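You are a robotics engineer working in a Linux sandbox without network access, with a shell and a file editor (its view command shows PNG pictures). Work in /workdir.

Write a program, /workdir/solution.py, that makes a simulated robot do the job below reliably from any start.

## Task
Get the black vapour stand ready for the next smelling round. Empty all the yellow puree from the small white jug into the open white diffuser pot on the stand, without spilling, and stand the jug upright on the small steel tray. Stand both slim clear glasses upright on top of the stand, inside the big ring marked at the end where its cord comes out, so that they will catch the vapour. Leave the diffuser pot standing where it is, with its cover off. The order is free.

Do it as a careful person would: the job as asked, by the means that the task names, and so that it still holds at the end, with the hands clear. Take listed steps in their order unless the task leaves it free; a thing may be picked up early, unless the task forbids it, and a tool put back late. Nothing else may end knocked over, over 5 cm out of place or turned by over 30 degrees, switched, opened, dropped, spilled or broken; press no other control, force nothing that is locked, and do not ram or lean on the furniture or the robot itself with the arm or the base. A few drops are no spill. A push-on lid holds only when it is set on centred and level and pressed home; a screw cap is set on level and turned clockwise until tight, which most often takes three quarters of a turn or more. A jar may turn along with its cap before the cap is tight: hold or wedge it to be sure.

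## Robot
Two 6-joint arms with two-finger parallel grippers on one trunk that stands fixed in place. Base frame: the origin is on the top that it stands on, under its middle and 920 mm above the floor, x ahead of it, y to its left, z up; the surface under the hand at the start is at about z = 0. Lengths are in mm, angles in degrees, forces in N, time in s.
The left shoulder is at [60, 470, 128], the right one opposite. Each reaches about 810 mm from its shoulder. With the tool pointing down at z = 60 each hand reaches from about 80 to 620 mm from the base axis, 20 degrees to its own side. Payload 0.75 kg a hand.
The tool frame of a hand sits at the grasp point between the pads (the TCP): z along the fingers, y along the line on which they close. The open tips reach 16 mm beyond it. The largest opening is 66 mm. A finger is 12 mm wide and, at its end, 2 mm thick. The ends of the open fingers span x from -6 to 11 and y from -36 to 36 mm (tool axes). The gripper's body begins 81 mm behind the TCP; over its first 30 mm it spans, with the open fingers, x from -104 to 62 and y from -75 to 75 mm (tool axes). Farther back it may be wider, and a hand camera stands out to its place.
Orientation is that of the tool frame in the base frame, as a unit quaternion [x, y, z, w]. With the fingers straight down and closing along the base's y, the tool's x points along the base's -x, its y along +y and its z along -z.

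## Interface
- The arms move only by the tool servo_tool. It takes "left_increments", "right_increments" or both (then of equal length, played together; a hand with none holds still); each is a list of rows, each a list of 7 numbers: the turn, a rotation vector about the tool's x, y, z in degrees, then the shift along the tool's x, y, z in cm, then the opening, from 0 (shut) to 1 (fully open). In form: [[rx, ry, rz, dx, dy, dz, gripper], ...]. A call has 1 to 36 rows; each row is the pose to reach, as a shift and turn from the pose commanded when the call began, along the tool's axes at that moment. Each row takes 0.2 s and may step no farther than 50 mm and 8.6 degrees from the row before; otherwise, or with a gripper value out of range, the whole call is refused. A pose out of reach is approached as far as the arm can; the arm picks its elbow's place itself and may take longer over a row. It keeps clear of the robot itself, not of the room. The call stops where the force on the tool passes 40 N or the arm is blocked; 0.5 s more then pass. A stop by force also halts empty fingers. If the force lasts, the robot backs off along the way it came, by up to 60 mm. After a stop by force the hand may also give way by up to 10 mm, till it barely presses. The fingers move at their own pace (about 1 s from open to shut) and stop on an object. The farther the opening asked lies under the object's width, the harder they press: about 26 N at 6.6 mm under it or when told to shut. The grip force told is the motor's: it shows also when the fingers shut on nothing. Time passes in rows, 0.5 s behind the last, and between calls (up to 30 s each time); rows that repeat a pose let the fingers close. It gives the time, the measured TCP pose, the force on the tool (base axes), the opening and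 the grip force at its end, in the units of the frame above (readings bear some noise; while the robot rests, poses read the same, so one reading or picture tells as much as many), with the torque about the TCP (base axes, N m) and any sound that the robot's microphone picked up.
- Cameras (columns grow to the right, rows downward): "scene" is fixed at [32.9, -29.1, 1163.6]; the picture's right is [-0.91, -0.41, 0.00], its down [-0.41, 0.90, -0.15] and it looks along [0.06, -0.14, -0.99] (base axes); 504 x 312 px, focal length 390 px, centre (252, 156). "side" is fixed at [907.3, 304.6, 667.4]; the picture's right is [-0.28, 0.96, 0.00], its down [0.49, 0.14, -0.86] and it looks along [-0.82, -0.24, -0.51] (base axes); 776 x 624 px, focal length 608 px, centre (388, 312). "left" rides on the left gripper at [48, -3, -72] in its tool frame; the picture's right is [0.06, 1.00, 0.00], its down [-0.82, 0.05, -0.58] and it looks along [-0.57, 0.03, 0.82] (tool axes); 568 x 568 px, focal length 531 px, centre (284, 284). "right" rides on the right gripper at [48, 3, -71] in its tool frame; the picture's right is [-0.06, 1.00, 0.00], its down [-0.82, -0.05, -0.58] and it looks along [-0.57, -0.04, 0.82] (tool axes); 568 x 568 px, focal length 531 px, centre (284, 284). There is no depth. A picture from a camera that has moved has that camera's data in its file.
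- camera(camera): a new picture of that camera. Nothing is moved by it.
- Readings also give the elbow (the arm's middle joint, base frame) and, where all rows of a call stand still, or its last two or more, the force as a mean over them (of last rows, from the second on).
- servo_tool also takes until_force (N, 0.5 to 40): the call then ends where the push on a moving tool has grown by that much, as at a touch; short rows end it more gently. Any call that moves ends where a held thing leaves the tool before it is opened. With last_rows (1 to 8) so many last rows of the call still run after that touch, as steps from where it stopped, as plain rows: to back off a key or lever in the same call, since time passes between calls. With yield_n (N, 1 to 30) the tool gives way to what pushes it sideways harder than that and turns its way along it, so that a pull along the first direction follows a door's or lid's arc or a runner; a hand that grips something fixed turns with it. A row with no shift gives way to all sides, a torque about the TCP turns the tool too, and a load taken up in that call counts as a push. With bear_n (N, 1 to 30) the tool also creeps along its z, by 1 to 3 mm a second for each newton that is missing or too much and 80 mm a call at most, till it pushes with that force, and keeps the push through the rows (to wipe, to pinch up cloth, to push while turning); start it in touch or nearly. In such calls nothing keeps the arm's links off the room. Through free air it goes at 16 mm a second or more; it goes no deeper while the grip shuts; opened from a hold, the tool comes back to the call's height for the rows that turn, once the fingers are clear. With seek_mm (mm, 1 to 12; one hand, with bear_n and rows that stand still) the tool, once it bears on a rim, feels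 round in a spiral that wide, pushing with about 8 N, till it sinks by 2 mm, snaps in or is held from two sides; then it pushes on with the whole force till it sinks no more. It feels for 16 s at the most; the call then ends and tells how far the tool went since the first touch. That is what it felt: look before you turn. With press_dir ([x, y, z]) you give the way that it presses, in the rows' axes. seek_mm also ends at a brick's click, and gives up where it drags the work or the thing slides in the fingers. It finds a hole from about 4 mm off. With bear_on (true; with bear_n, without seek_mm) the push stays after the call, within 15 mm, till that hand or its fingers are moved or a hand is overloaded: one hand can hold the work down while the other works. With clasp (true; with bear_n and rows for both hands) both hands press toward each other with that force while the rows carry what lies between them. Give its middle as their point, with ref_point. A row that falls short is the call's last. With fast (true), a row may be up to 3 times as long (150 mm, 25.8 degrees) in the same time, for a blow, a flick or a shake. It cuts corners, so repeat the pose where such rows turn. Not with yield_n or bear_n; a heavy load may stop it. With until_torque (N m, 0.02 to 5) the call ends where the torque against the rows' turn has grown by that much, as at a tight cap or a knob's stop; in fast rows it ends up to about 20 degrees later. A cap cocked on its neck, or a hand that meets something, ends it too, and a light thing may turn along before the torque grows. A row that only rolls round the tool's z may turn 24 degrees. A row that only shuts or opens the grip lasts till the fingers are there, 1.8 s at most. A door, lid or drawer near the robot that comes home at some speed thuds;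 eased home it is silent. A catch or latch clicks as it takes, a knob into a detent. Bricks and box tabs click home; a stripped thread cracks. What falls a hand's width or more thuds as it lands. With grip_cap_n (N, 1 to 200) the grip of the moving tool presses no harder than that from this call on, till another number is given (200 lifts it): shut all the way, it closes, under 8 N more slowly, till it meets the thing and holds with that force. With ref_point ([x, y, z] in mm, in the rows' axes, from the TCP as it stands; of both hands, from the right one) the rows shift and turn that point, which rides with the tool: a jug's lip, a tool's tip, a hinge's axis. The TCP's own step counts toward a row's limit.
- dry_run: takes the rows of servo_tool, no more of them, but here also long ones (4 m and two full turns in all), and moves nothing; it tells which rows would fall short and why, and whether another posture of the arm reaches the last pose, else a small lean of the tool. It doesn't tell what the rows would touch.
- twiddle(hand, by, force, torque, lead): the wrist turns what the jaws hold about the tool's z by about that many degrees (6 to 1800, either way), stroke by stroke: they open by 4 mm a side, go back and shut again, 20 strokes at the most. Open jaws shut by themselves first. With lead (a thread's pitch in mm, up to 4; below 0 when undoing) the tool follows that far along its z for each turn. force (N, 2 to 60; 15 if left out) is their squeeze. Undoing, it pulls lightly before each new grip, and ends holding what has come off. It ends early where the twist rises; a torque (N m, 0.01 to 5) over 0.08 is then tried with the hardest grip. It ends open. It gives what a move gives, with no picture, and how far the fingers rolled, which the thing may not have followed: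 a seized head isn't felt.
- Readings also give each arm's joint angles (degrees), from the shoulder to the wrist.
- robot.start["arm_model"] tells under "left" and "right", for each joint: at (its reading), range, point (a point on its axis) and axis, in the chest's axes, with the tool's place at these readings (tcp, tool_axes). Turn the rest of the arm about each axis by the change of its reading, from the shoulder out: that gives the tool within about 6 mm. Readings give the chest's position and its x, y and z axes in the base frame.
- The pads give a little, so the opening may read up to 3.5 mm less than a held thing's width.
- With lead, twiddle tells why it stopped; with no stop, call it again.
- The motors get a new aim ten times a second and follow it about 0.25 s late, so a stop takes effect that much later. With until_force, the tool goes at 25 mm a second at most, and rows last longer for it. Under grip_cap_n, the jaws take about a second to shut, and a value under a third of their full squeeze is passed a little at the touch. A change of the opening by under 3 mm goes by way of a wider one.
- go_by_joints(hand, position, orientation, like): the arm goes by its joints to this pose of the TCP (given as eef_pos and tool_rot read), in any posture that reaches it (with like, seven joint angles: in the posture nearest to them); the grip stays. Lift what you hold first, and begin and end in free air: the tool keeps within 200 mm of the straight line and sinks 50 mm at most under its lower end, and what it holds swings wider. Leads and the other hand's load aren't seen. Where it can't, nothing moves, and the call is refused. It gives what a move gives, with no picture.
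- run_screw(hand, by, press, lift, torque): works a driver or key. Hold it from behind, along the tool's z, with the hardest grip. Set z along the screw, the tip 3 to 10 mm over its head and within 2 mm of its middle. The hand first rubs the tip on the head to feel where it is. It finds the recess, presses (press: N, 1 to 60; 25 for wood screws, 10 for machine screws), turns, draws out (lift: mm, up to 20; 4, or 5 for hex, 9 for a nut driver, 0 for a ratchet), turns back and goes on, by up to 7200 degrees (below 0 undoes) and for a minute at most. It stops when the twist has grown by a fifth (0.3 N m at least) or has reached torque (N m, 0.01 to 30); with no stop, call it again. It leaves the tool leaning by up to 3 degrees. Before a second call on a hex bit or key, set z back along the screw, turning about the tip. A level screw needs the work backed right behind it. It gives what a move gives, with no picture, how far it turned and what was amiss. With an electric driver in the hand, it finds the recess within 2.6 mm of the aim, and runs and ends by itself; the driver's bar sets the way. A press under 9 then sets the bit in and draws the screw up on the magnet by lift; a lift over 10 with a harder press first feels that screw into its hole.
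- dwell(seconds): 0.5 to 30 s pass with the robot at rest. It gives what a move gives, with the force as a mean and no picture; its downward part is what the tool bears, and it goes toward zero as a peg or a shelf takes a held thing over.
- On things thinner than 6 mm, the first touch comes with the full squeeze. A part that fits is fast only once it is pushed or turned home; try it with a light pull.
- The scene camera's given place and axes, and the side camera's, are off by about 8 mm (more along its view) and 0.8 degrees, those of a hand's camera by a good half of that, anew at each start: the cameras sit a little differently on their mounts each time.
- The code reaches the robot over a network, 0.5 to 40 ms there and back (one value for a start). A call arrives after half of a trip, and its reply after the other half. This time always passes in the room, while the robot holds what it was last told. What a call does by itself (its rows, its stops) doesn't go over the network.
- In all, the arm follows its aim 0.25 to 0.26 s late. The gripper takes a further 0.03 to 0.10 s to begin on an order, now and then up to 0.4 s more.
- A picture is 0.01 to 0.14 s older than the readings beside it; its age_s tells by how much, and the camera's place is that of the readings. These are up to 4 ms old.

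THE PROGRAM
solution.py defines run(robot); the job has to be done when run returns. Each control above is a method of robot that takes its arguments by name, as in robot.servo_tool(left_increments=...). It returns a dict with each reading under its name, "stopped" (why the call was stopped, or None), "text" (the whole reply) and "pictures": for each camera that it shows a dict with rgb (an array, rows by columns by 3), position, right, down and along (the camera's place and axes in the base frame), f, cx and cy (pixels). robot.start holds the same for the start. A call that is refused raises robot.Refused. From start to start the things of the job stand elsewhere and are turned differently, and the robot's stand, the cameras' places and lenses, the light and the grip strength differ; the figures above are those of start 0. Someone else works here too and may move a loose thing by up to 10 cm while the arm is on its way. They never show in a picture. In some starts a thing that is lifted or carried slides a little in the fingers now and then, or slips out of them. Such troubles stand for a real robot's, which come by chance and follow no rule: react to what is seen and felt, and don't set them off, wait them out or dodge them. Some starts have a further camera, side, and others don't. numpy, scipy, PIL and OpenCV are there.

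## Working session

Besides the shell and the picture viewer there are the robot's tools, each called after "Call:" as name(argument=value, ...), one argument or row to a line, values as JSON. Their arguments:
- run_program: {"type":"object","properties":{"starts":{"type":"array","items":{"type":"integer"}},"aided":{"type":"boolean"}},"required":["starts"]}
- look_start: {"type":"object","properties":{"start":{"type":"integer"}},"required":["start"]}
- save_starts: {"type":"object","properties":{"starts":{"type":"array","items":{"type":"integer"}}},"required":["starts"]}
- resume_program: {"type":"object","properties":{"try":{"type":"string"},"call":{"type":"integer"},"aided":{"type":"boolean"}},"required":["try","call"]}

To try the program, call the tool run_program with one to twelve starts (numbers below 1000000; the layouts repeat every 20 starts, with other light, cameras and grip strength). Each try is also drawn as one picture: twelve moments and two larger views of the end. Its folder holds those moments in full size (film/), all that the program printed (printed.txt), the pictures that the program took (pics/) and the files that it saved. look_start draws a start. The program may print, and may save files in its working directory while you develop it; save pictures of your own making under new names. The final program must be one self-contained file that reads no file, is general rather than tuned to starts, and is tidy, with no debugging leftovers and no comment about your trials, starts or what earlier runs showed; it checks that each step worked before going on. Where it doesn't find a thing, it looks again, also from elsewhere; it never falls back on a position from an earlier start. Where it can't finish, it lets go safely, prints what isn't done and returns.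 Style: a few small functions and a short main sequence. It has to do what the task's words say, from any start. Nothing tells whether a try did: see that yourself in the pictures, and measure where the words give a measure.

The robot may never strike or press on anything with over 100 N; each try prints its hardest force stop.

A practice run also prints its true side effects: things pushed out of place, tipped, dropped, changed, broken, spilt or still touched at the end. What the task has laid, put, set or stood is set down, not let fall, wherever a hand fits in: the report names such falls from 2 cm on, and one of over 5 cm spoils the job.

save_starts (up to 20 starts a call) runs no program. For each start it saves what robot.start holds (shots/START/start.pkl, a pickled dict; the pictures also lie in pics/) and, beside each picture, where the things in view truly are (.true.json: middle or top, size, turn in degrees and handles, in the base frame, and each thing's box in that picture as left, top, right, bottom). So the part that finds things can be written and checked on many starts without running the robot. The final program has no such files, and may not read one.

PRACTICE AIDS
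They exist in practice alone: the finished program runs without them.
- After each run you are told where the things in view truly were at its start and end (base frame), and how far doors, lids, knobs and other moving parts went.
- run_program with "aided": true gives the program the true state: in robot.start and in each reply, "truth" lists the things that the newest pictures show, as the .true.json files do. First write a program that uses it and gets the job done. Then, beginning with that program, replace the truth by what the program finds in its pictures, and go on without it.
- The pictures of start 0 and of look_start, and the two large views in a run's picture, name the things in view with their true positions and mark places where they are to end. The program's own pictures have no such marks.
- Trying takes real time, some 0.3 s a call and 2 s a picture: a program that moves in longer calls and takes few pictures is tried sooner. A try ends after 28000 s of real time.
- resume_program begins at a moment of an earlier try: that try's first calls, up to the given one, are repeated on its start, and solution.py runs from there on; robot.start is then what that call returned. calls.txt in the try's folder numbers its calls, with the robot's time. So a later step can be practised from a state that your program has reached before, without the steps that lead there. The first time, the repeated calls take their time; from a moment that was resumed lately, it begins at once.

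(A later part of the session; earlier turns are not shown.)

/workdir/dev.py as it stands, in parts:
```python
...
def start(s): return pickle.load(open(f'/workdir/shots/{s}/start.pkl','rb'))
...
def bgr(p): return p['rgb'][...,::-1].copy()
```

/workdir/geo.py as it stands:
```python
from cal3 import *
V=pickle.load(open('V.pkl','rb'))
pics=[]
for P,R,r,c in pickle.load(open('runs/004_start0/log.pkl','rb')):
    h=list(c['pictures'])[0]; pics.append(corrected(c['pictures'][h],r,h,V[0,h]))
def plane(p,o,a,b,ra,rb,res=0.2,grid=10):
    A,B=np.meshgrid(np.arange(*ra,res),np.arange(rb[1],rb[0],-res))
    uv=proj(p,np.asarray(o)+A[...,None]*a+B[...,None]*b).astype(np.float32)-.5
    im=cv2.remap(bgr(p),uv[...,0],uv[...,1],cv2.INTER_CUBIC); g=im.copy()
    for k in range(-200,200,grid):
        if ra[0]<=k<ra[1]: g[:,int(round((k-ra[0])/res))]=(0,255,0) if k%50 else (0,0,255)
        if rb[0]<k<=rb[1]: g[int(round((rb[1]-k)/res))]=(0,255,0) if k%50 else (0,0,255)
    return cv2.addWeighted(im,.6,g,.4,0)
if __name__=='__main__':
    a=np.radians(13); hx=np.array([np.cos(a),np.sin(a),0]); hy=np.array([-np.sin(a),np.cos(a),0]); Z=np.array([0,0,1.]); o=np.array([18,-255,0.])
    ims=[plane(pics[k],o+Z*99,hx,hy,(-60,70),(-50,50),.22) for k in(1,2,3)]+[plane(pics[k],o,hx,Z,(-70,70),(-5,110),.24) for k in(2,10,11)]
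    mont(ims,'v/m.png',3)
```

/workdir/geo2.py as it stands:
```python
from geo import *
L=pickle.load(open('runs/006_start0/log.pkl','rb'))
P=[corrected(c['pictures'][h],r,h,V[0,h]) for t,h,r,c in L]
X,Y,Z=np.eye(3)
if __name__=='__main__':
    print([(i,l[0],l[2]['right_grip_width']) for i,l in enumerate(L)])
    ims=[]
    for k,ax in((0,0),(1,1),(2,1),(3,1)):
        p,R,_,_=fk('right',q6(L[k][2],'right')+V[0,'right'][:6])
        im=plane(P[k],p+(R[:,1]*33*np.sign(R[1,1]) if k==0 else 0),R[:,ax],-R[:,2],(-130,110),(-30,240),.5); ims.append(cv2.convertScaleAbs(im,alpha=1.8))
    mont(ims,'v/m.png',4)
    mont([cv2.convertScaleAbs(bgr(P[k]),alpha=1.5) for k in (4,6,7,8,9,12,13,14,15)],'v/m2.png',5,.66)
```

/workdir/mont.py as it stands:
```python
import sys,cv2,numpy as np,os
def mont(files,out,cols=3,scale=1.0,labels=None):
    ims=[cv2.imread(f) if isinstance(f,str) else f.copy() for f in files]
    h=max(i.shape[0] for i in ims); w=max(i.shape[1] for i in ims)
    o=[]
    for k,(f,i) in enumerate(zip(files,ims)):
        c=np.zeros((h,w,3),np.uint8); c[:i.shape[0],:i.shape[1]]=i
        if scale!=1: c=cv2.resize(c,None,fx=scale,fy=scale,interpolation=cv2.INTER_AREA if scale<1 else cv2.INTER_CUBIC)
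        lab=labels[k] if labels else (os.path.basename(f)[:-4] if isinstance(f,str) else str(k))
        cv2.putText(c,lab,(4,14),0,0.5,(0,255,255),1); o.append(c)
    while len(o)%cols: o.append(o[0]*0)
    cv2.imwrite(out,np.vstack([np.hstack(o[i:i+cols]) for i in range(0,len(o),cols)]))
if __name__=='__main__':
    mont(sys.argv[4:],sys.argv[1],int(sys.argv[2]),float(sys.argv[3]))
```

View /workdir/v/m.png

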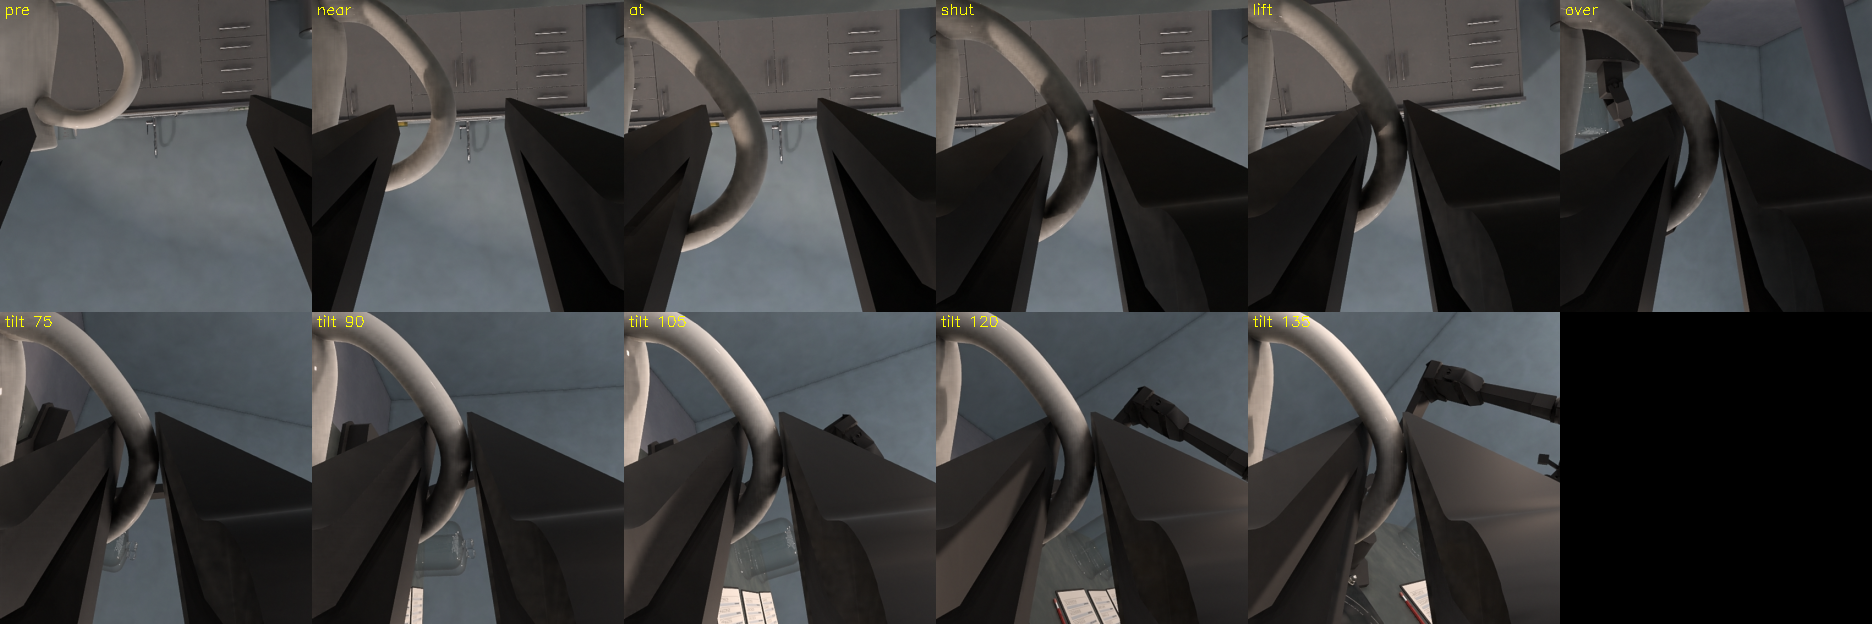

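View /workdir/v/m2.png

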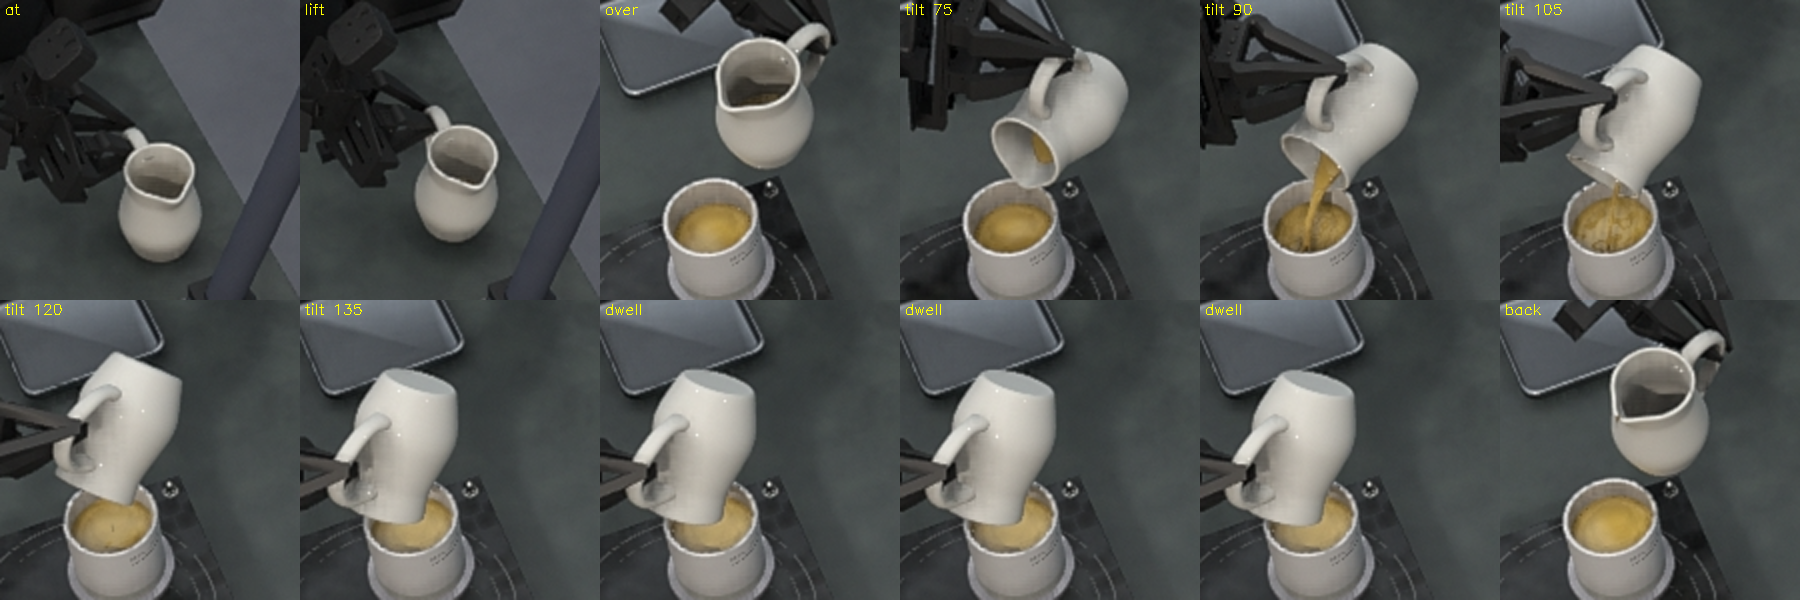

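```bash
cd /workdir; cat > geo4.py <<'E'
from geo2 import *
b=lambda im,a=1.6:cv2.convertScaleAbs(im,alpha=a)
ims=[b(plane(p,(296,30,z),-Y,X,(170,400),(0,170),.5)) for p,z in((P[15],3),(P[15],25),(P[9],3),(P[9],25))]
# mean finger picture
for h in('left','right'):
    st=np.array([start(s)['pictures'][h]['rgb'].mean(2) for s in range(40)]); m=(st<np.percentile(st,12,axis=(1,2))[:,None,None]+12).mean(0)
    ims.append(cv2.cvtColor((m*255).astype(np.uint8)[130:470],8))
    print(h,{(start(s)['pictures'][h]['f'],start(s)['pictures'][h]['rgb'].shape) for s in range(40)})
    d=start(3); p=d['pictures'][h]; R=Rot.from_quat(d[h+'_tool_rot']).as_matrix(); print(R.T@(p['position']-d[h+'_eef_pos']))
mont(ims,'v/m.png',3)
E
python3 geo4.py
```

```text
left {(531.0, (568, 568, 3))}
[ 48.53  -1.75 -71.61]
right {(531.0, (568, 568, 3))}
[ 46.29   2.97 -71.74]
```

View /workdir/v/m.png

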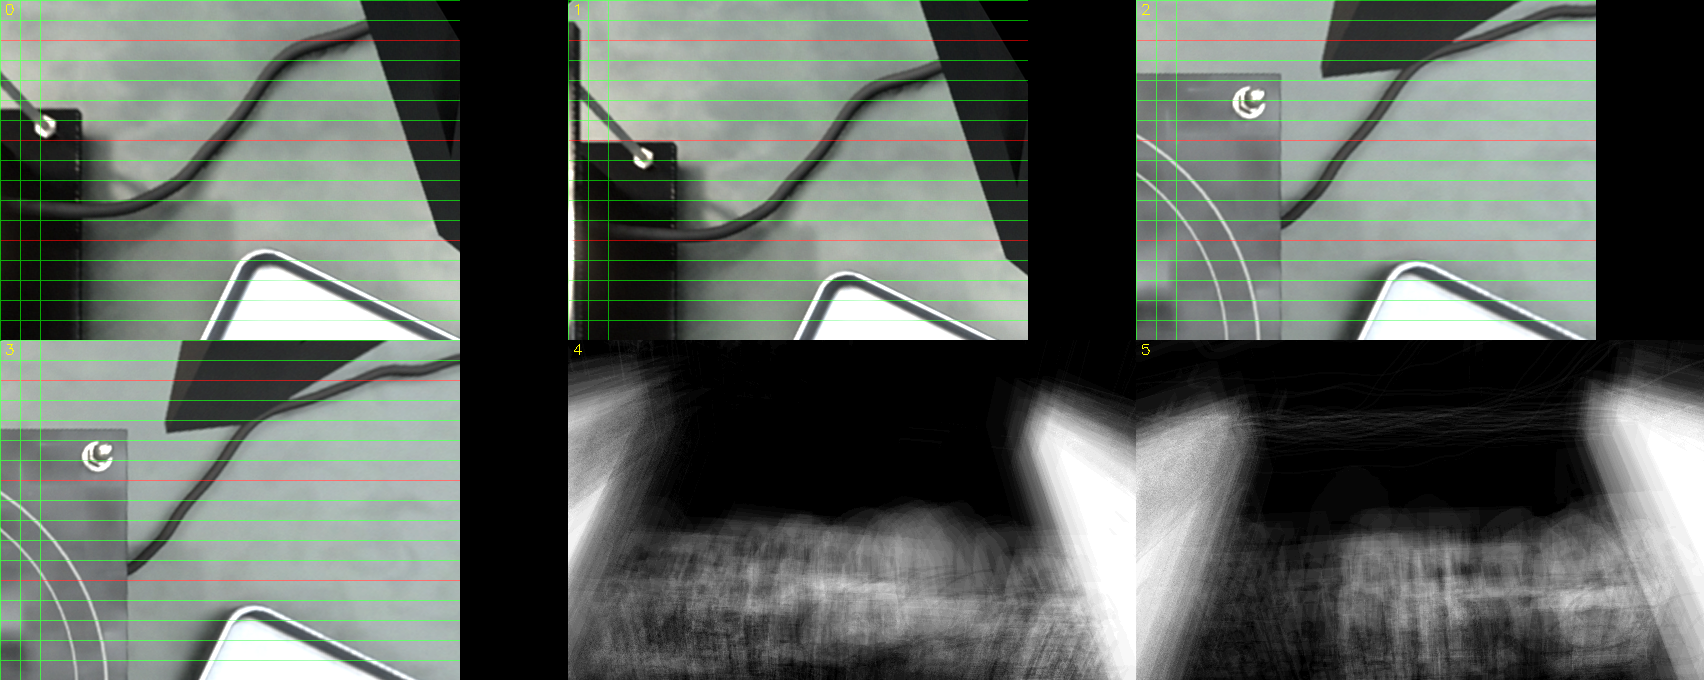

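```bash
cd /workdir && ls && cat plan.py && cat mot.py && cat dev.py && cat lay.py
```

```text
V.pkl
__pycache__
cal.pkl
cal.py
cal2.py
cal3.py
cal4.py
dev.py
geo.py
geo2.py
geo3.py
geo4.py
kin.py
lay.py
mont.py
mot.py
pics
plan.py
runs
shots
show.py
solution.py
start0
v
import numpy as np
from scipy.spatial.transform import Rotation as Rot

SHOULDER = {'left': np.array([60., 470, 128]), 'right': np.array([60., -470, 128])}
SIGN = {'left': -1, 'right': 1}
LOW = np.array([-175., -104, 2, -175, -105, -175])
HIGH = np.array([175., 70, 178, 175, 126, 175])
UPPER, FORE, HAND = np.array([60., 0, 300]), 300., 199.8

def shift(x=0., y=0., z=0.):
    x, y, z = np.broadcast_arrays(x, y, z)
    T = np.tile(np.eye(4), x.shape + (1, 1))
    T[..., :3, 3] = np.stack([x, y, z], -1)
    return T

def turn(axis, degrees):
    a = np.radians(degrees)
    i, j = {'x': (1, 2), 'y': (2, 0), 'z': (0, 1)}[axis]
    T = np.tile(np.eye(4), np.shape(a) + (1, 1))
    T[..., i, i] = T[..., j, j] = np.cos(a)
    T[..., j, i], T[..., i, j] = np.sin(a), -np.sin(a)
    return T

def apply(T, pts):
    return pts @ np.swapaxes(T[..., :3, :3], -1, -2) + T[..., None, :3, 3]
inv=np.linalg.inv
def aim(azimuth, pitch):
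    return turn('z', azimuth) @ turn('y', 90. + np.asarray(pitch))

def links(hand, q):
    q, s = np.asarray(q, float), SIGN[hand]
    elbow = shift(*SHOULDER[hand]) @ turn('z', s * q[..., 0]) @ turn('y', q[..., 1]) @ shift(*UPPER) @ turn('y', q[..., 2])
    tool = elbow @ shift(z=FORE) @ turn('z', s * q[..., 3]) @ turn('y', q[..., 4]) @ turn('z', s * q[..., 5]) @ shift(z=HAND)
    return elbow, tool
def fk(hand,q): return links(hand,q)[1]

def ik(hand, T, flip=1):
    s, upper = SIGN[hand], np.linalg.norm(UPPER)
    w = T[..., :3, 3] - HAND * T[..., :3, 2] - SHOULDER[hand]
    r, d = np.hypot(w[..., 0], w[..., 1]), np.linalg.norm(w, axis=-1)
    kink = np.arctan2(UPPER[0], UPPER[2])
    with np.errstate(invalid='ignore'):
        elbow = np.arccos((d * d - upper ** 2 - FORE ** 2) / (2 * upper * FORE)) + kink
        shoulder = np.arctan2(r, w[..., 2]) - np.arccos((d * d + upper ** 2 - FORE ** 2) / (2 * upper * d)) - kink
    waist = np.arctan2(w[..., 1], w[..., 0])
    M = turn('y', -np.degrees(shoulder + elbow)) @ turn('z', -np.degrees(waist)) @ T
    return np.degrees(np.stack([s * waist, shoulder, elbow, s * np.arctan2(flip * M[..., 1, 2], flip * M[..., 0, 2]),
                                flip * np.arccos(np.clip(M[..., 2, 2], -1, 1)),
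                                s * np.arctan2(flip * M[..., 2, 1], -flip * M[..., 2, 0])], -1))

def hand_balls(gap):
    g = gap / 2
    balls = [(-80, 0, -108, 33), (-45, 0, -115, 20), (48, 0, -77, 16), (0, 0, -130, 36), (0, 0, -165, 38), (0, 0, -200, 38)]
    for s in (-1, 1):
        balls += [(2, s * (g + 2), 9, 8), (1, s * (g + 5), -10, 13)]
        for t in (-1, 1):
            balls += [(10 * t, s * (g + 10), -33, 14), (14 * t, s * (g + 13), -58, 17), (12 * t, s * 60, -92, 25), (12 * t, s * 20, -92, 25)]
    return np.array(balls, float)

def to_prism(p, pose, half, radius, top):
    local = np.abs(apply(inv(pose), p)[..., :2]) - half
    side = np.linalg.norm(np.maximum(local, 0), axis=-1) + np.minimum(local.max(-1), 0) - radius
    above = p[..., 2] - top
    return np.hypot(np.maximum(side, 0), np.maximum(above, 0)) + np.minimum(np.maximum(side, above), 0)

def to_rod(p, a, b, radius):
    a, ab = np.asarray(a, float)[..., None, :], np.subtract(b, a)[..., None, :]
    t = np.clip(((p - a) * ab).sum(-1) / (ab * ab).sum(-1), 0, 1)
    return np.linalg.norm(p - a - t[..., None] * ab, axis=-1) - radius

SHAPES = {'stand': [((0, 0), (216, 110), 0, 78), ((0,-112),(110,0),12,45)]+[((u,v),(0,0),8,88) for u in(-204,12,204) for v in(-99,99)],
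          'pot': [((0, 0), (0, 0), 37, 153),((0, 0), (0, 0), 42, 84)], 'tray': [((0, 0), (58, 53), 12, 14)],
          'jug': [((0, 0), (0, 0), 39, 100), ((-55, 0), (17, 0), 7, 93)], 'glass': [((0, 0), (0, 0), 20, 98)]}
def clearance(hand, q, things, gap=66, load=None, other=None):
    elbow, tool = links(hand, np.nan_to_num(q))
    balls = hand_balls(gap) if load is None else np.vstack([hand_balls(gap), load])
    tip = apply(tool, balls[:, :3])
    fore = apply(elbow, np.outer([0, 60, 120, 180, 240], [0, 0, 1]))
    p, r = np.concatenate([tip, fore], -2), np.r_[balls[:, 3], [35] * 5]
    d = [p[..., 2], to_prism(p, np.eye(4), 0, 52, 48), to_prism(p, np.eye(4), 0, 36, 110), to_rod(p, (0, 0, 90), (-150, 0, 570), 19),
         to_rod(p, (-110, -40, 670), (-110, 40, 670), 75)]
    for s in SHOULDER.values():
        d += [to_prism(p, shift(*s), 0, 68, 150), to_prism(p, shift(*s), 0, 108, 22), to_prism(p, shift(s[0] - 130, s[1]), (55, 40), 0, 65)]
    for name, pose in things.items():
        d += [to_prism(p, pose @ shift(*at), half, radius, top) for at, half, radius, top in SHAPES[name.rstrip('12')]]
    local = apply(inv(things['stand']), p)
    inside = np.minimum(np.minimum(135 - local[..., 1], 600 - local[..., 0]), local[..., 0] + 330)
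    d.append(np.maximum(inside, p[..., 2] - 125))
    room = (np.min(d, 0) - r).min(-1)
    near = balls[:, 2] > -150
    e = elbow[..., :3, 3]
    own = np.minimum(to_rod(tip[..., near, :], SHOULDER[hand], e, 32), to_rod(tip[..., near, :], e, e + 230 * elbow[..., :3, 2], 22))
    room = np.minimum(room, (own - balls[near, 3]).min(-1) + 5)
    slack = np.minimum(np.minimum(q - LOW, HIGH - q).min(-1) - 3, q[..., 2] - 22)
    return np.nan_to_num(np.minimum(room, 3 * slack), nan=-999)
JUG_BALLS = np.array([(0, 0, 37, 39), (0, 0, 72, 33), (28, 0, 88, 13), (-52, 0, 55, 28)], float)
LIP=(39.,0,98)
def held(G,balls):
    return np.c_[apply(inv(G),balls[:,:3]),balls[:,3]]
def side_grip(side,pitch): return shift(-72.5,0,63)@aim(90*side,pitch)@shift(-2,0,-2)
def pour_poses(pot,az,tilts):
    h=np.interp(tilts,[0,45,70,140],[115,55,22,18]); back=np.interp(tilts,[0,70,100,140],[30,12,8,0])
    return pot@turn('z',np.asarray(az,float))[...,None,:,:]@shift(-back,0,78+h)@turn('y',np.asarray(tilts,float))@shift(*-np.array(LIP))
def best(hand,T,things,**k):
    q=np.stack([ik(hand,T,f) for f in(1,-1)]); c=clearance(hand,q,things,**k).min(-1)
    jump=np.nan_to_num(np.abs(np.diff(q,axis=-2)).max((-1,-2)),nan=999)
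    return q,np.where(jump<45,c,-999)
from plan import *
class Arm:
    def __init__(s,robot,hand,offs):
        s.robot,s.hand,s.offs,s.r,s.grip=robot,hand,np.array(offs),robot.start,1.0
        s.cmd=fk(hand,s.motor())
    def motor(s): return np.delete(s.r[s.hand+'_joint angles'],2)
    def q(s): return s.motor()+s.offs
    def pose(s): return fk(s.hand,s.q())
    def travel(s,q):
        m=q-s.offs; T=fk(s.hand,m)
        s.r=s.robot.go_by_joints(hand=s.hand,position=T[:3,3].tolist(),orientation=Rot.from_matrix(T[:3,:3]).as_quat().tolist(),like=np.insert(m,2,0).tolist()); s.cmd=T
    def rows(s,Ts,**k):
        for i in range(0,len(Ts),36):
            D=inv(s.cmd)@Ts[i:i+36]
            rows=np.c_[np.degrees(Rot.from_matrix(D[:,:3,:3]).as_rotvec()),D[:,:3,3]/10,np.full(len(D),s.grip)]
            s.r=s.robot.servo_tool(**{s.hand+'_increments':rows.tolist()},**k); s.cmd=Ts[i:i+36][-1]
            if s.r['stopped']: print('STOP',s.r['stopped']); break
    def nominal(s,Ts): return fk(s.hand,ik(s.hand,Ts,np.sign(s.q()[4]))-s.offs)
    def glide(s,Ts,**k): s.rows(s.nominal(Ts),**k)
    def settle(s,T,tol=1.5,n=4):
        goal=s.nominal(T)
        for i in range(n):
            e=goal@inv(fk(s.hand,s.motor())); err=np.linalg.norm(goal[:3,3]-fk(s.hand,s.motor())[:3,3])
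            print('   settle',round(err,1),np.degrees(Rot.from_matrix(e[:3,:3]).magnitude()).round(1),end='')
            if err<tol: break
            s.rows((e@goal)[None].repeat(2,0)); s.cmd=goal
        print()
    def jaws(s,g,n=2,**k): s.grip=g; s.rows(s.cmd[None].repeat(n,0),**k)
def line(A,B,mm=12,deg=5):
    r=Rot.from_matrix(A[:3,:3].T@B[:3,:3]).as_rotvec(); d=B[:3,3]-A[:3,3]
    n=int(max(np.linalg.norm(d)/mm,np.degrees(np.linalg.norm(r))/deg))+1; t=np.arange(1,n+1)/n
    T=shift(*(A[:3,3]+t[:,None]*d).T); T[:,:3,:3]=A[:3,:3]@Rot.from_rotvec(t[:,None]*r).as_matrix(); return T
import pickle, json, glob, numpy as np, cv2
from scipy.spatial.transform import Rotation as Rot
from mont import mont
def start(s): return pickle.load(open(f'/workdir/shots/{s}/start.pkl','rb'))
def truth(s):
    out={}
    for ss in (s,s%20,s%20+20):
      for f in sorted(glob.glob(f'/workdir/shots/{ss}/pics/*.true.json')):
        for t in json.load(open(f))['things']:
            l=out.setdefault(t['name'],[])
            c=t.get('centre',t.get('top'))
            if not any(u.get('centre',u.get('top'))==c for u in l): l.append(t)
    return out
def proj(p,X):
    R=np.array([p['right'],p['down'],p['along']]); c=(np.asarray(X,float)-p['position'])@R.T
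    return np.stack([p['cx']+p['f']*c[...,0]/c[...,2],p['cy']+p['f']*c[...,1]/c[...,2]],-1)
def rect(p,c,half,res,z):
    xs=np.arange(-half[0],half[0],res); ys=np.arange(-half[1],half[1],res)
    X,Y=np.meshgrid(-xs,-ys,indexing='ij')
    uv=proj(p,np.stack([X+c[0],Y+c[1],X*0+z],-1)).astype(np.float32)-0.5
    return cv2.remap(p['rgb'],uv[...,0],uv[...,1],cv2.INTER_CUBIC)
def circle(c,r,n=72):
    a=np.linspace(0,2*np.pi,n,endpoint=False); return np.asarray(c,float)+r*np.stack([np.cos(a),np.sin(a),0*a],-1)
def draw(im,p,X,col=(0,255,0),r=1):
    X=np.asarray(X,float).reshape(-1,3); X=X[(X-p['position'])@p['along']>10]
    for u in proj(p,X):
        if np.abs(u).max()<5000: cv2.circle(im,(int(u[0]),int(u[1])),r,col,-1) if r else cv2.line(im,(int(u[0]),int(u[1])),(int(u[0]),int(u[1])),col)
def bgr(p): return p['rgb'][...,::-1].copy()
from plan import *
from dev import truth
def layout(s):
    t=truth(s); o={}
    g=lambda n:t[n][0]
    j=g('milk jug'); o['jug']=shift(*j['centre'][:2])@turn('z',j['yaw']+180.)@shift(20.)
    o['pot']=shift(*g('mist diffuser')['centre'][:2],75); r=g('second vapour ring')
    o['stand']=shift(*r['top'][:2])@turn('z',r['yaw'])@shift(-107.)
    o['tray']=shift(*g('catch tray')['top'][:2])@turn('z',g('catch tray')['yaw'])
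    for i,x in enumerate(t['aroma glass']): o['glass%d'%(i+1)]=shift(*x['centre'][:2])
    return o
if __name__=='__main__':
  import time
  for s in range(20):
    o=layout(s); hand='left' if s==7 else 'right'; rest={k:v for k,v in o.items() if k!='jug'}; out=[]; t0=time.time()
    for side in(1,-1):
      for p in(20,30,40):
        G=side_grip(side,p); T=o['jug']@G
        path=np.array([T@shift(z=-60.),T@shift(z=-30.),T]+[shift(z=float(z))@T for z in(30,60,90)])
        q,c=best(hand,path,rest,gap=30); pick=c.max()
        az=np.arange(0,360,10); q,c=best(hand,pour_poses(o['pot'],az,np.arange(30,136,15))@G,{k:v for k,v in rest.items() if k!='pot'},gap=10,load=held(G,JUG_BALLS))
        c=np.where(np.abs(q[...,4]).min(-1)>15,c,-999); n=(c.max(0)>10).sum()
        T=o['tray']@turn('z',az*1.)@shift(z=4.)@G
        path=np.stack([shift(z=float(z))@T for z in(90,60,30,0)]+[T@shift(z=-30.),T@shift(z=-60.)],1)
        q,c=best(hand,path,rest,gap=30); out.append('%4.0f/%2d/%2d'%(max(pick,-99),n,(c.max(0)>15).sum()))
    print('%2d'%s,' '.join(out),'%.1f'%(time.time()-t0))
```

```bash
cd /workdir && cat solution.py && cat cal3.py && cat cal4.py && cat mont.py && ls runs runs/* | head -100
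```

```text
import sys,pickle; sys.path.insert(0,'/workdir')
from mot import *
from lay import layout
np.set_printoptions(precision=1,suppress=True,linewidth=200)
def run(robot):
    s=1; V=pickle.load(open('/workdir/V.pkl','rb')); o=layout(s); h='right'; a=Arm(robot,h,V[s,h][:6]); rest={k:v for k,v in o.items() if k!='jug'}; log=[]
    def tell(tag,cams=()):
        for c in cams: p=robot.camera(camera=c); log.append((tag,c,a.r,p))
        t=[t for t in a.r['truth'] if t['name']=='milk jug']
        J=a.pose()@inv(G)
        print(tag,'t',a.r['time'],'w',a.r[h+'_grip_width'],a.r[h+'_grasp_force'],'F',a.r[h+'_wrist_force'],'est',apply(J,np.array([[-20,0,50.]]))[0],np.degrees(np.arccos(J[2,2])).round(1),[{k:v for k,v in x.items() if k not in('name','size','box')} for x in t],[l for l in a.r['text'].split('\n') if 'sound' in l or 'hear' in l])
    G=side_grip(1,30); T=o['jug']@G
    path=np.array([shift(z=120.)@T@shift(z=-70.),T@shift(z=-70.),T]); q,c=best(h,path,rest,gap=30); print(q,c); q=q[0]
    a.travel(q[0]); a.travel(q[1]); a.settle(path[1]); tell('pre',['right']); a.jaws(0.5)
    a.glide(line(path[1],T@shift(z=-25.))); a.settle(T@shift(z=-25.)); tell('near',['right']); a.glide(line(T@shift(z=-25.),T,6)); a.settle(T); tell('at',['right','side'])
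    a.jaws(0,5); tell('shut',['right'])
    a.glide(line(T,shift(z=30.)@T,6)); tell('lift',['right','side']); a.r=robot.dwell(seconds=3); tell('dwell')
    a.glide(line(shift(z=30.)@T,shift(z=150.)@T)); tell('lift2')
    az=np.arange(0,360,10); tilts=np.arange(0,136,5); P=pour_poses(o['pot'],az,tilts)@G
    q,c=best(h,P,{k:v for k,v in rest.items() if k!='pot'},gap=10,load=held(G,JUG_BALLS)); c=np.where(np.abs(q[...,4]).min(-1)>15,c,-999)
    k=c[0].argmax(); print(az[k],c[0,k],q[0,k][::9],a.q()); P=P[k]; q0=q[0,k,0]
    a.travel(ik(h,shift(z=40.)@P[0])); a.glide(line(shift(z=40.)@P[0],P[0])); a.settle(P[0]); tell('over',['right','side','scene'])
    for i in range(0,27,3):
        a.glide(P[i+1:i+4]); a.settle(P[i+3],3,2); tell('tilt %d'%tilts[i+3],['right','side','scene'] if i>=12 else [])
    for i in range(3): a.r=robot.dwell(seconds=3); tell('dwell',['side'])
    a.glide(P[::-1]); tell('back',['side','scene'])
    pickle.dump(log,open('log.pkl','wb'))
from dev import *
from kin import *
from scipy.optimize import least_squares
np.set_printoptions(linewidth=200,suppress=True,precision=2)
data=pickle.load(open('cal.pkl','rb'))
def rv(x): return Rot.from_rotvec(np.radians(x)).as_matrix()
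def corrected(p,r,h,v):
    q=q6(r,h); P0,R0,_,_=fk(h,q); P,R,_,_=fk(h,q+v[:6])
    Rm=Rot.from_quat(r[h+'_tool_rot']).as_matrix(); Pm=np.array(r[h+'_eef_pos'])
    D=R@R0.T; P=P+Pm-P0; R=D@Rm; C=R@rv(v[9:12])@Rm.T@np.column_stack([p[k] for k in('right','down','along')])
    return dict(p,position=P+R@(Rm.T@(p['position']-Pm)+v[6:9]),right=C[:,0],down=C[:,1],along=C[:,2])
if __name__=='__main__':
  sets=[(s,h,[d for d in data if d[0]==s and d[1]==h and d[5][0]>0.5*d[5][5] and d[5][0]>215]) for s in(0,1,10) for h in('right','left')]
  from cal import moved
  def one(v,g,s,h,D):
    o=[]
    for d in D:
        a=corrected(d[3],d[4],h,v); b=moved(d[3],d[5][1]); Z=rv([0,0,g[0]])
        Ca,Cb=[np.column_stack([p[k] for k in('right','down','along')]) for p in(a,b)]; Cb=Z@Cb
        pb=Z@(b['position']-d[2])+d[2]+[g[1],g[2],0]
        o.append(np.r_[np.degrees(Rot.from_matrix(Ca@Cb.T).as_rotvec())/0.1,(a['position']+Ca[:,2]*350-pb-Cb[:,2]*350)/0.6])
    return np.array(o)
  f=lambda x:np.concatenate([np.r_[one(x[3+12*i:15+12*i],x[:3],*S).ravel(),x[3+12*i:15+12*i]/[2,2,2,4,4,4,4,4,4,.4,.4,.4]] for i,S in enumerate(sets)])
  x=least_squares(f,np.zeros(75),loss='soft_l1',max_nfev=12).x; print(x[:3]); V={}
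  for i,S in enumerate(sets): v=V[S[0],S[1]]=x[3+12*i:15+12*i]; print(S[:2],v,one(v,x[:3],*S).std(0))
  pickle.dump(V,open('V.pkl','wb'))
  st=[]
  for s,h,D in sets:
    for d in D: 
        im=rect(corrected(d[3],d[4],h,V[s,h]),d[2]+[0,107,0],(130,240),1/3,75).astype(np.float32); im[im.sum(2)==0]=np.nan; st.append(im.mean(2))
  m=np.nanmedian(np.array(st),0); m=np.clip((m-40)*2.5,0,255).astype(np.uint8); m=cv2.cvtColor(m,8)
  for k in range(-200,201,100): m[:,720+3*k,1]=200
  for k in range(-100,101,100): m[390+3*k,:,1]=200
  cv2.imwrite('v/m.png',m)
from cal3 import *
from cal import moved
V={}
for s in(0,1,10):
  for h in('right','left'):
    D=[d for d in data if d[0]==s and d[1]==h and d[5][0]>0.5*d[5][5] and d[5][0]>215]
    Q=np.array([q6(d[4],h) for d in D]); P0,R0,_,_=fk(h,Q); Z=rv([0,0,1.35]); ring=D[0][2]
    C=np.array([np.column_stack([d[3][k] for k in('right','down','along')]) for d in D]); cp=np.array([d[3]['position'] for d in D])
    Ct=Z@rv(np.array([d[5][1][:3] for d in D]))@C; cpt=(cp+np.array([d[5][1][3:] for d in D])-ring)@Z.T+ring
    Rm=Rot.from_quat([d[4][h+'_tool_rot'] for d in D]).as_matrix(); Pm=np.array([d[4][h+'_eef_pos'] for d in D])
    off=np.einsum('nji,nj->ni',Rm,cp-Pm); Cm=Rm.transpose(0,2,1)@C
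    def res(v):
        P,R,_,_=fk(h,Q+v[:6]); P=P+(Pm-P0); R=R@R0.transpose(0,2,1)@Rm
        c=P+np.einsum('nij,nj->ni',R,off+v[6:9]); CC=R@rv(v[9:12])@Cm
        er=np.degrees(Rot.from_matrix(CC@Ct.transpose(0,2,1)).as_rotvec())
        return er,c-cpt+np.cross(np.radians(er),Ct[:,:,2]*350)
    f=lambda v:np.r_[res(v)[0].ravel()/0.1,res(v)[1].ravel()/.6,v[:6]/4,v[6:9]/4,v[9:12]/0.45]
    v=V[s,h]=least_squares(f,np.zeros(12),loss='soft_l1').x; er,ef=res(v)
    print(s,h,len(D),'dq',v[:6],'cam',v[6:9],v[9:12],'| rot',er.std(0),'pos',ef.std(0),ef.mean(0))
pickle.dump(V,open('V.pkl','wb'))
import sys,cv2,numpy as np,os
def mont(files,out,cols=3,scale=1.0,labels=None):
    ims=[cv2.imread(f) if isinstance(f,str) else f.copy() for f in files]
    h=max(i.shape[0] for i in ims); w=max(i.shape[1] for i in ims)
    o=[]
    for k,(f,i) in enumerate(zip(files,ims)):
        c=np.zeros((h,w,3),np.uint8); c[:i.shape[0],:i.shape[1]]=i
        if scale!=1: c=cv2.resize(c,None,fx=scale,fy=scale,interpolation=cv2.INTER_AREA if scale<1 else cv2.INTER_CUBIC)
        lab=labels[k] if labels else (os.path.basename(f)[:-4] if isinstance(f,str) else str(k))
        cv2.putText(c,lab,(4,14),0,0.5,(0,255,255),1); o.append(c)
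    while len(o)%cols: o.append(o[0]*0)
    cv2.imwrite(out,np.vstack([np.hstack(o[i:i+cols]) for i in range(0,len(o),cols)]))
if __name__=='__main__':
    mont(sys.argv[4:],sys.argv[1],int(sys.argv[2]),float(sys.argv[3]))
runs:
003_start7
004_start0
005_start0
005_start1
005_start10
006_start0
007_start1

runs/003_start7:
pics

runs/004_start0:
calls.txt
film
film.png
log.pkl
pics
printed.txt
solution.py

runs/005_start0:
calls.txt
film
film.png
log.pkl
pics
printed.txt
solution.py

runs/005_start1:
calls.txt
film
film.png
log.pkl
pics
printed.txt
solution.py

runs/005_start10:
calls.txt
film
film.png
log.pkl
pics
printed.txt
solution.py

runs/006_start0:
calls.txt
film
film.png
log.pkl
pics
printed.txt
solution.py

runs/007_start1:
calls.txt
film
film.png
log.pkl
pics
printed.txt
solution.py
```

```bash
cd /workdir && cat > t1.py <<'E'
from dev import *
ims=[bgr(start(s)['pictures']['scene']) for s in range(0,12)]
mont(ims,'v/a.png',3,1.2)
ims=[bgr(start(s)['pictures']['side']) for s in range(0,6)]
mont(ims,'v/b.png',3,0.8)
print(start(0).keys()); print(start(0)['pictures']['left'].keys())
import json
print(open('shots/0/pics/000_scene.true.json').read()[:3000])
E
python3 t1.py
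```

```text
dict_keys(['stopped', 'text', 'time', 'left_eef_pos', 'left_tool_rot', 'left_wrist_force', 'left_wrist_torque', 'left_grip_width', 'left_grasp_force', 'left_joint angles', 'left_elbow', 'right_eef_pos', 'right_tool_rot', 'right_wrist_force', 'right_wrist_torque', 'right_grip_width', 'right_grasp_force', 'right_joint angles', 'right_elbow', 'chest position', 'chest axes', 'pictures', 'arm_model'])
dict_keys(['position', 'right', 'down', 'along', 'f', 'cx', 'cy', 'age_s', 'rgb'])
{"time_s": 0.0, "things": [{"name": "milk jug", "centre": [18.0, -255.0, 50.0], "size": [115.0, 75.0, 100.0], "yaw": 13.0, "tilt": 0, "foot_top_z": [0.0, 100.0], "handles": [[70.0, -243.0, 64.0]], "box": [266, 135, 307, 162]}, {"name": "mist diffuser", "centre": [252.0, -87.0, 114.0], "size": [84.0, 84.0, 78.0], "yaw": -13.0, "tilt": 0, "foot_top_z": [75.0, 153.0], "box": [167, 147, 200, 179]}, {"name": "catch tray", "top": [252.0, -296.0, 4.0], "size": [134.0, 124.0], "yaw": 154.0}, {"name": "aroma glass", "centre": [76.0, -63.0, 49.0], "size": [39.0, 39.0, 98.0], "yaw": -143.0, "tilt": 0, "foot_top_z": [0.0, 98.0], "box": [231, 192, 246, 207]}, {"name": "second vapour ring", "top": [296.0, -77.0, 75.0], "size": [200.0, 200.0], "yaw": -90.0}, {"name": "aroma glass", "centre": [66.0, 105.0, 49.0], "size": [39.0, 39.0, 98.0], "yaw": -176.0, "tilt": 0, "foot_top_z": [0.0, 98.0], "box": [208, 247, 224, 264]}, {"name": "pencil", "centre": [280.0, 525.0, 4.0], "size": [172.0, 8.0, 8.0], "yaw": -2.0, "tilt": 0, "foot_top_z": [0.0, 8.0]}, {"name": "judge 3 score sheet", "centre": [321.0, 675.0, 3.0], "corners": [[468.0, 572.0, 3.0], [464.0, 782.0, 3.0], [174.0, 777.0, 3.0], [178.0, 567.0, 3.0]], "top_z": 3.0}, {"name": "judge 3 clipboard", "centre": [330.0, 675.0, 7.0], "size": [230.0, 320.0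, 13.0], "yaw": -89.0, "tilt": 0, "foot_top_z": [0.0, 13.0]}, {"name": "diffuser cover", "centre": [480.0, 230.0, 52.0], "size": [84.0, 82.0, 104.0], "yaw": -90.0, "tilt": 0, "foot_top_z": [0.0, 104.0], "box": [38, 218, 86, 250]}, {"name": "grinder catch tray", "centre": [252.0, -296.0, 7.0], "size": [140.0, 130.0, 14.0], "yaw": 154.0, "tilt": 0, "foot_top_z": [0.0, 14.0], "box": [190, 77, 248, 135]}, {"name": "black tasting cup", "centre": [585.0, 406.0, 50.0], "size": [90.0, 88.0, 100.0], "yaw": -90.0, "tilt": 0, "foot_top_z": [0.0, 100.0], "box": [0, 259, 19, 293]}, {"name": "judge 3 clipboard clip", "centre": [450.0, 677.0, 8.0], "handles": [[438.0, 677.0, 17.0]], "moves": "turns", "axis": [-0.02, 1.0, 0.0], "pivot": [480.0, 678.0, 9.0], "now": 1.2, "shut_open": [0.0, 34.0]}, {"name": "water test tube", "centre": [590.0, 603.0, 54.0], "size": [16.0, 16.0, 100.0], "yaw": -88.0, "tilt": 1, "foot_top_z": [4.0, 104.0]}, {"name": "water test tube", "centre": [589.0, 631.0, 54.0], "size": [16.0, 16.0, 100.0], "yaw": -88.0, "tilt": 1, "foot_top_z": [4.0, 104.0]}, {"name": "lime syrup test tube", "centre": [613.0, 604.0, 54.0], "size": [16.0, 16.0, 100.0], "yaw": -88.0, "tilt": 1, "foot_top_z": [4.0, 104.0]}]}
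```

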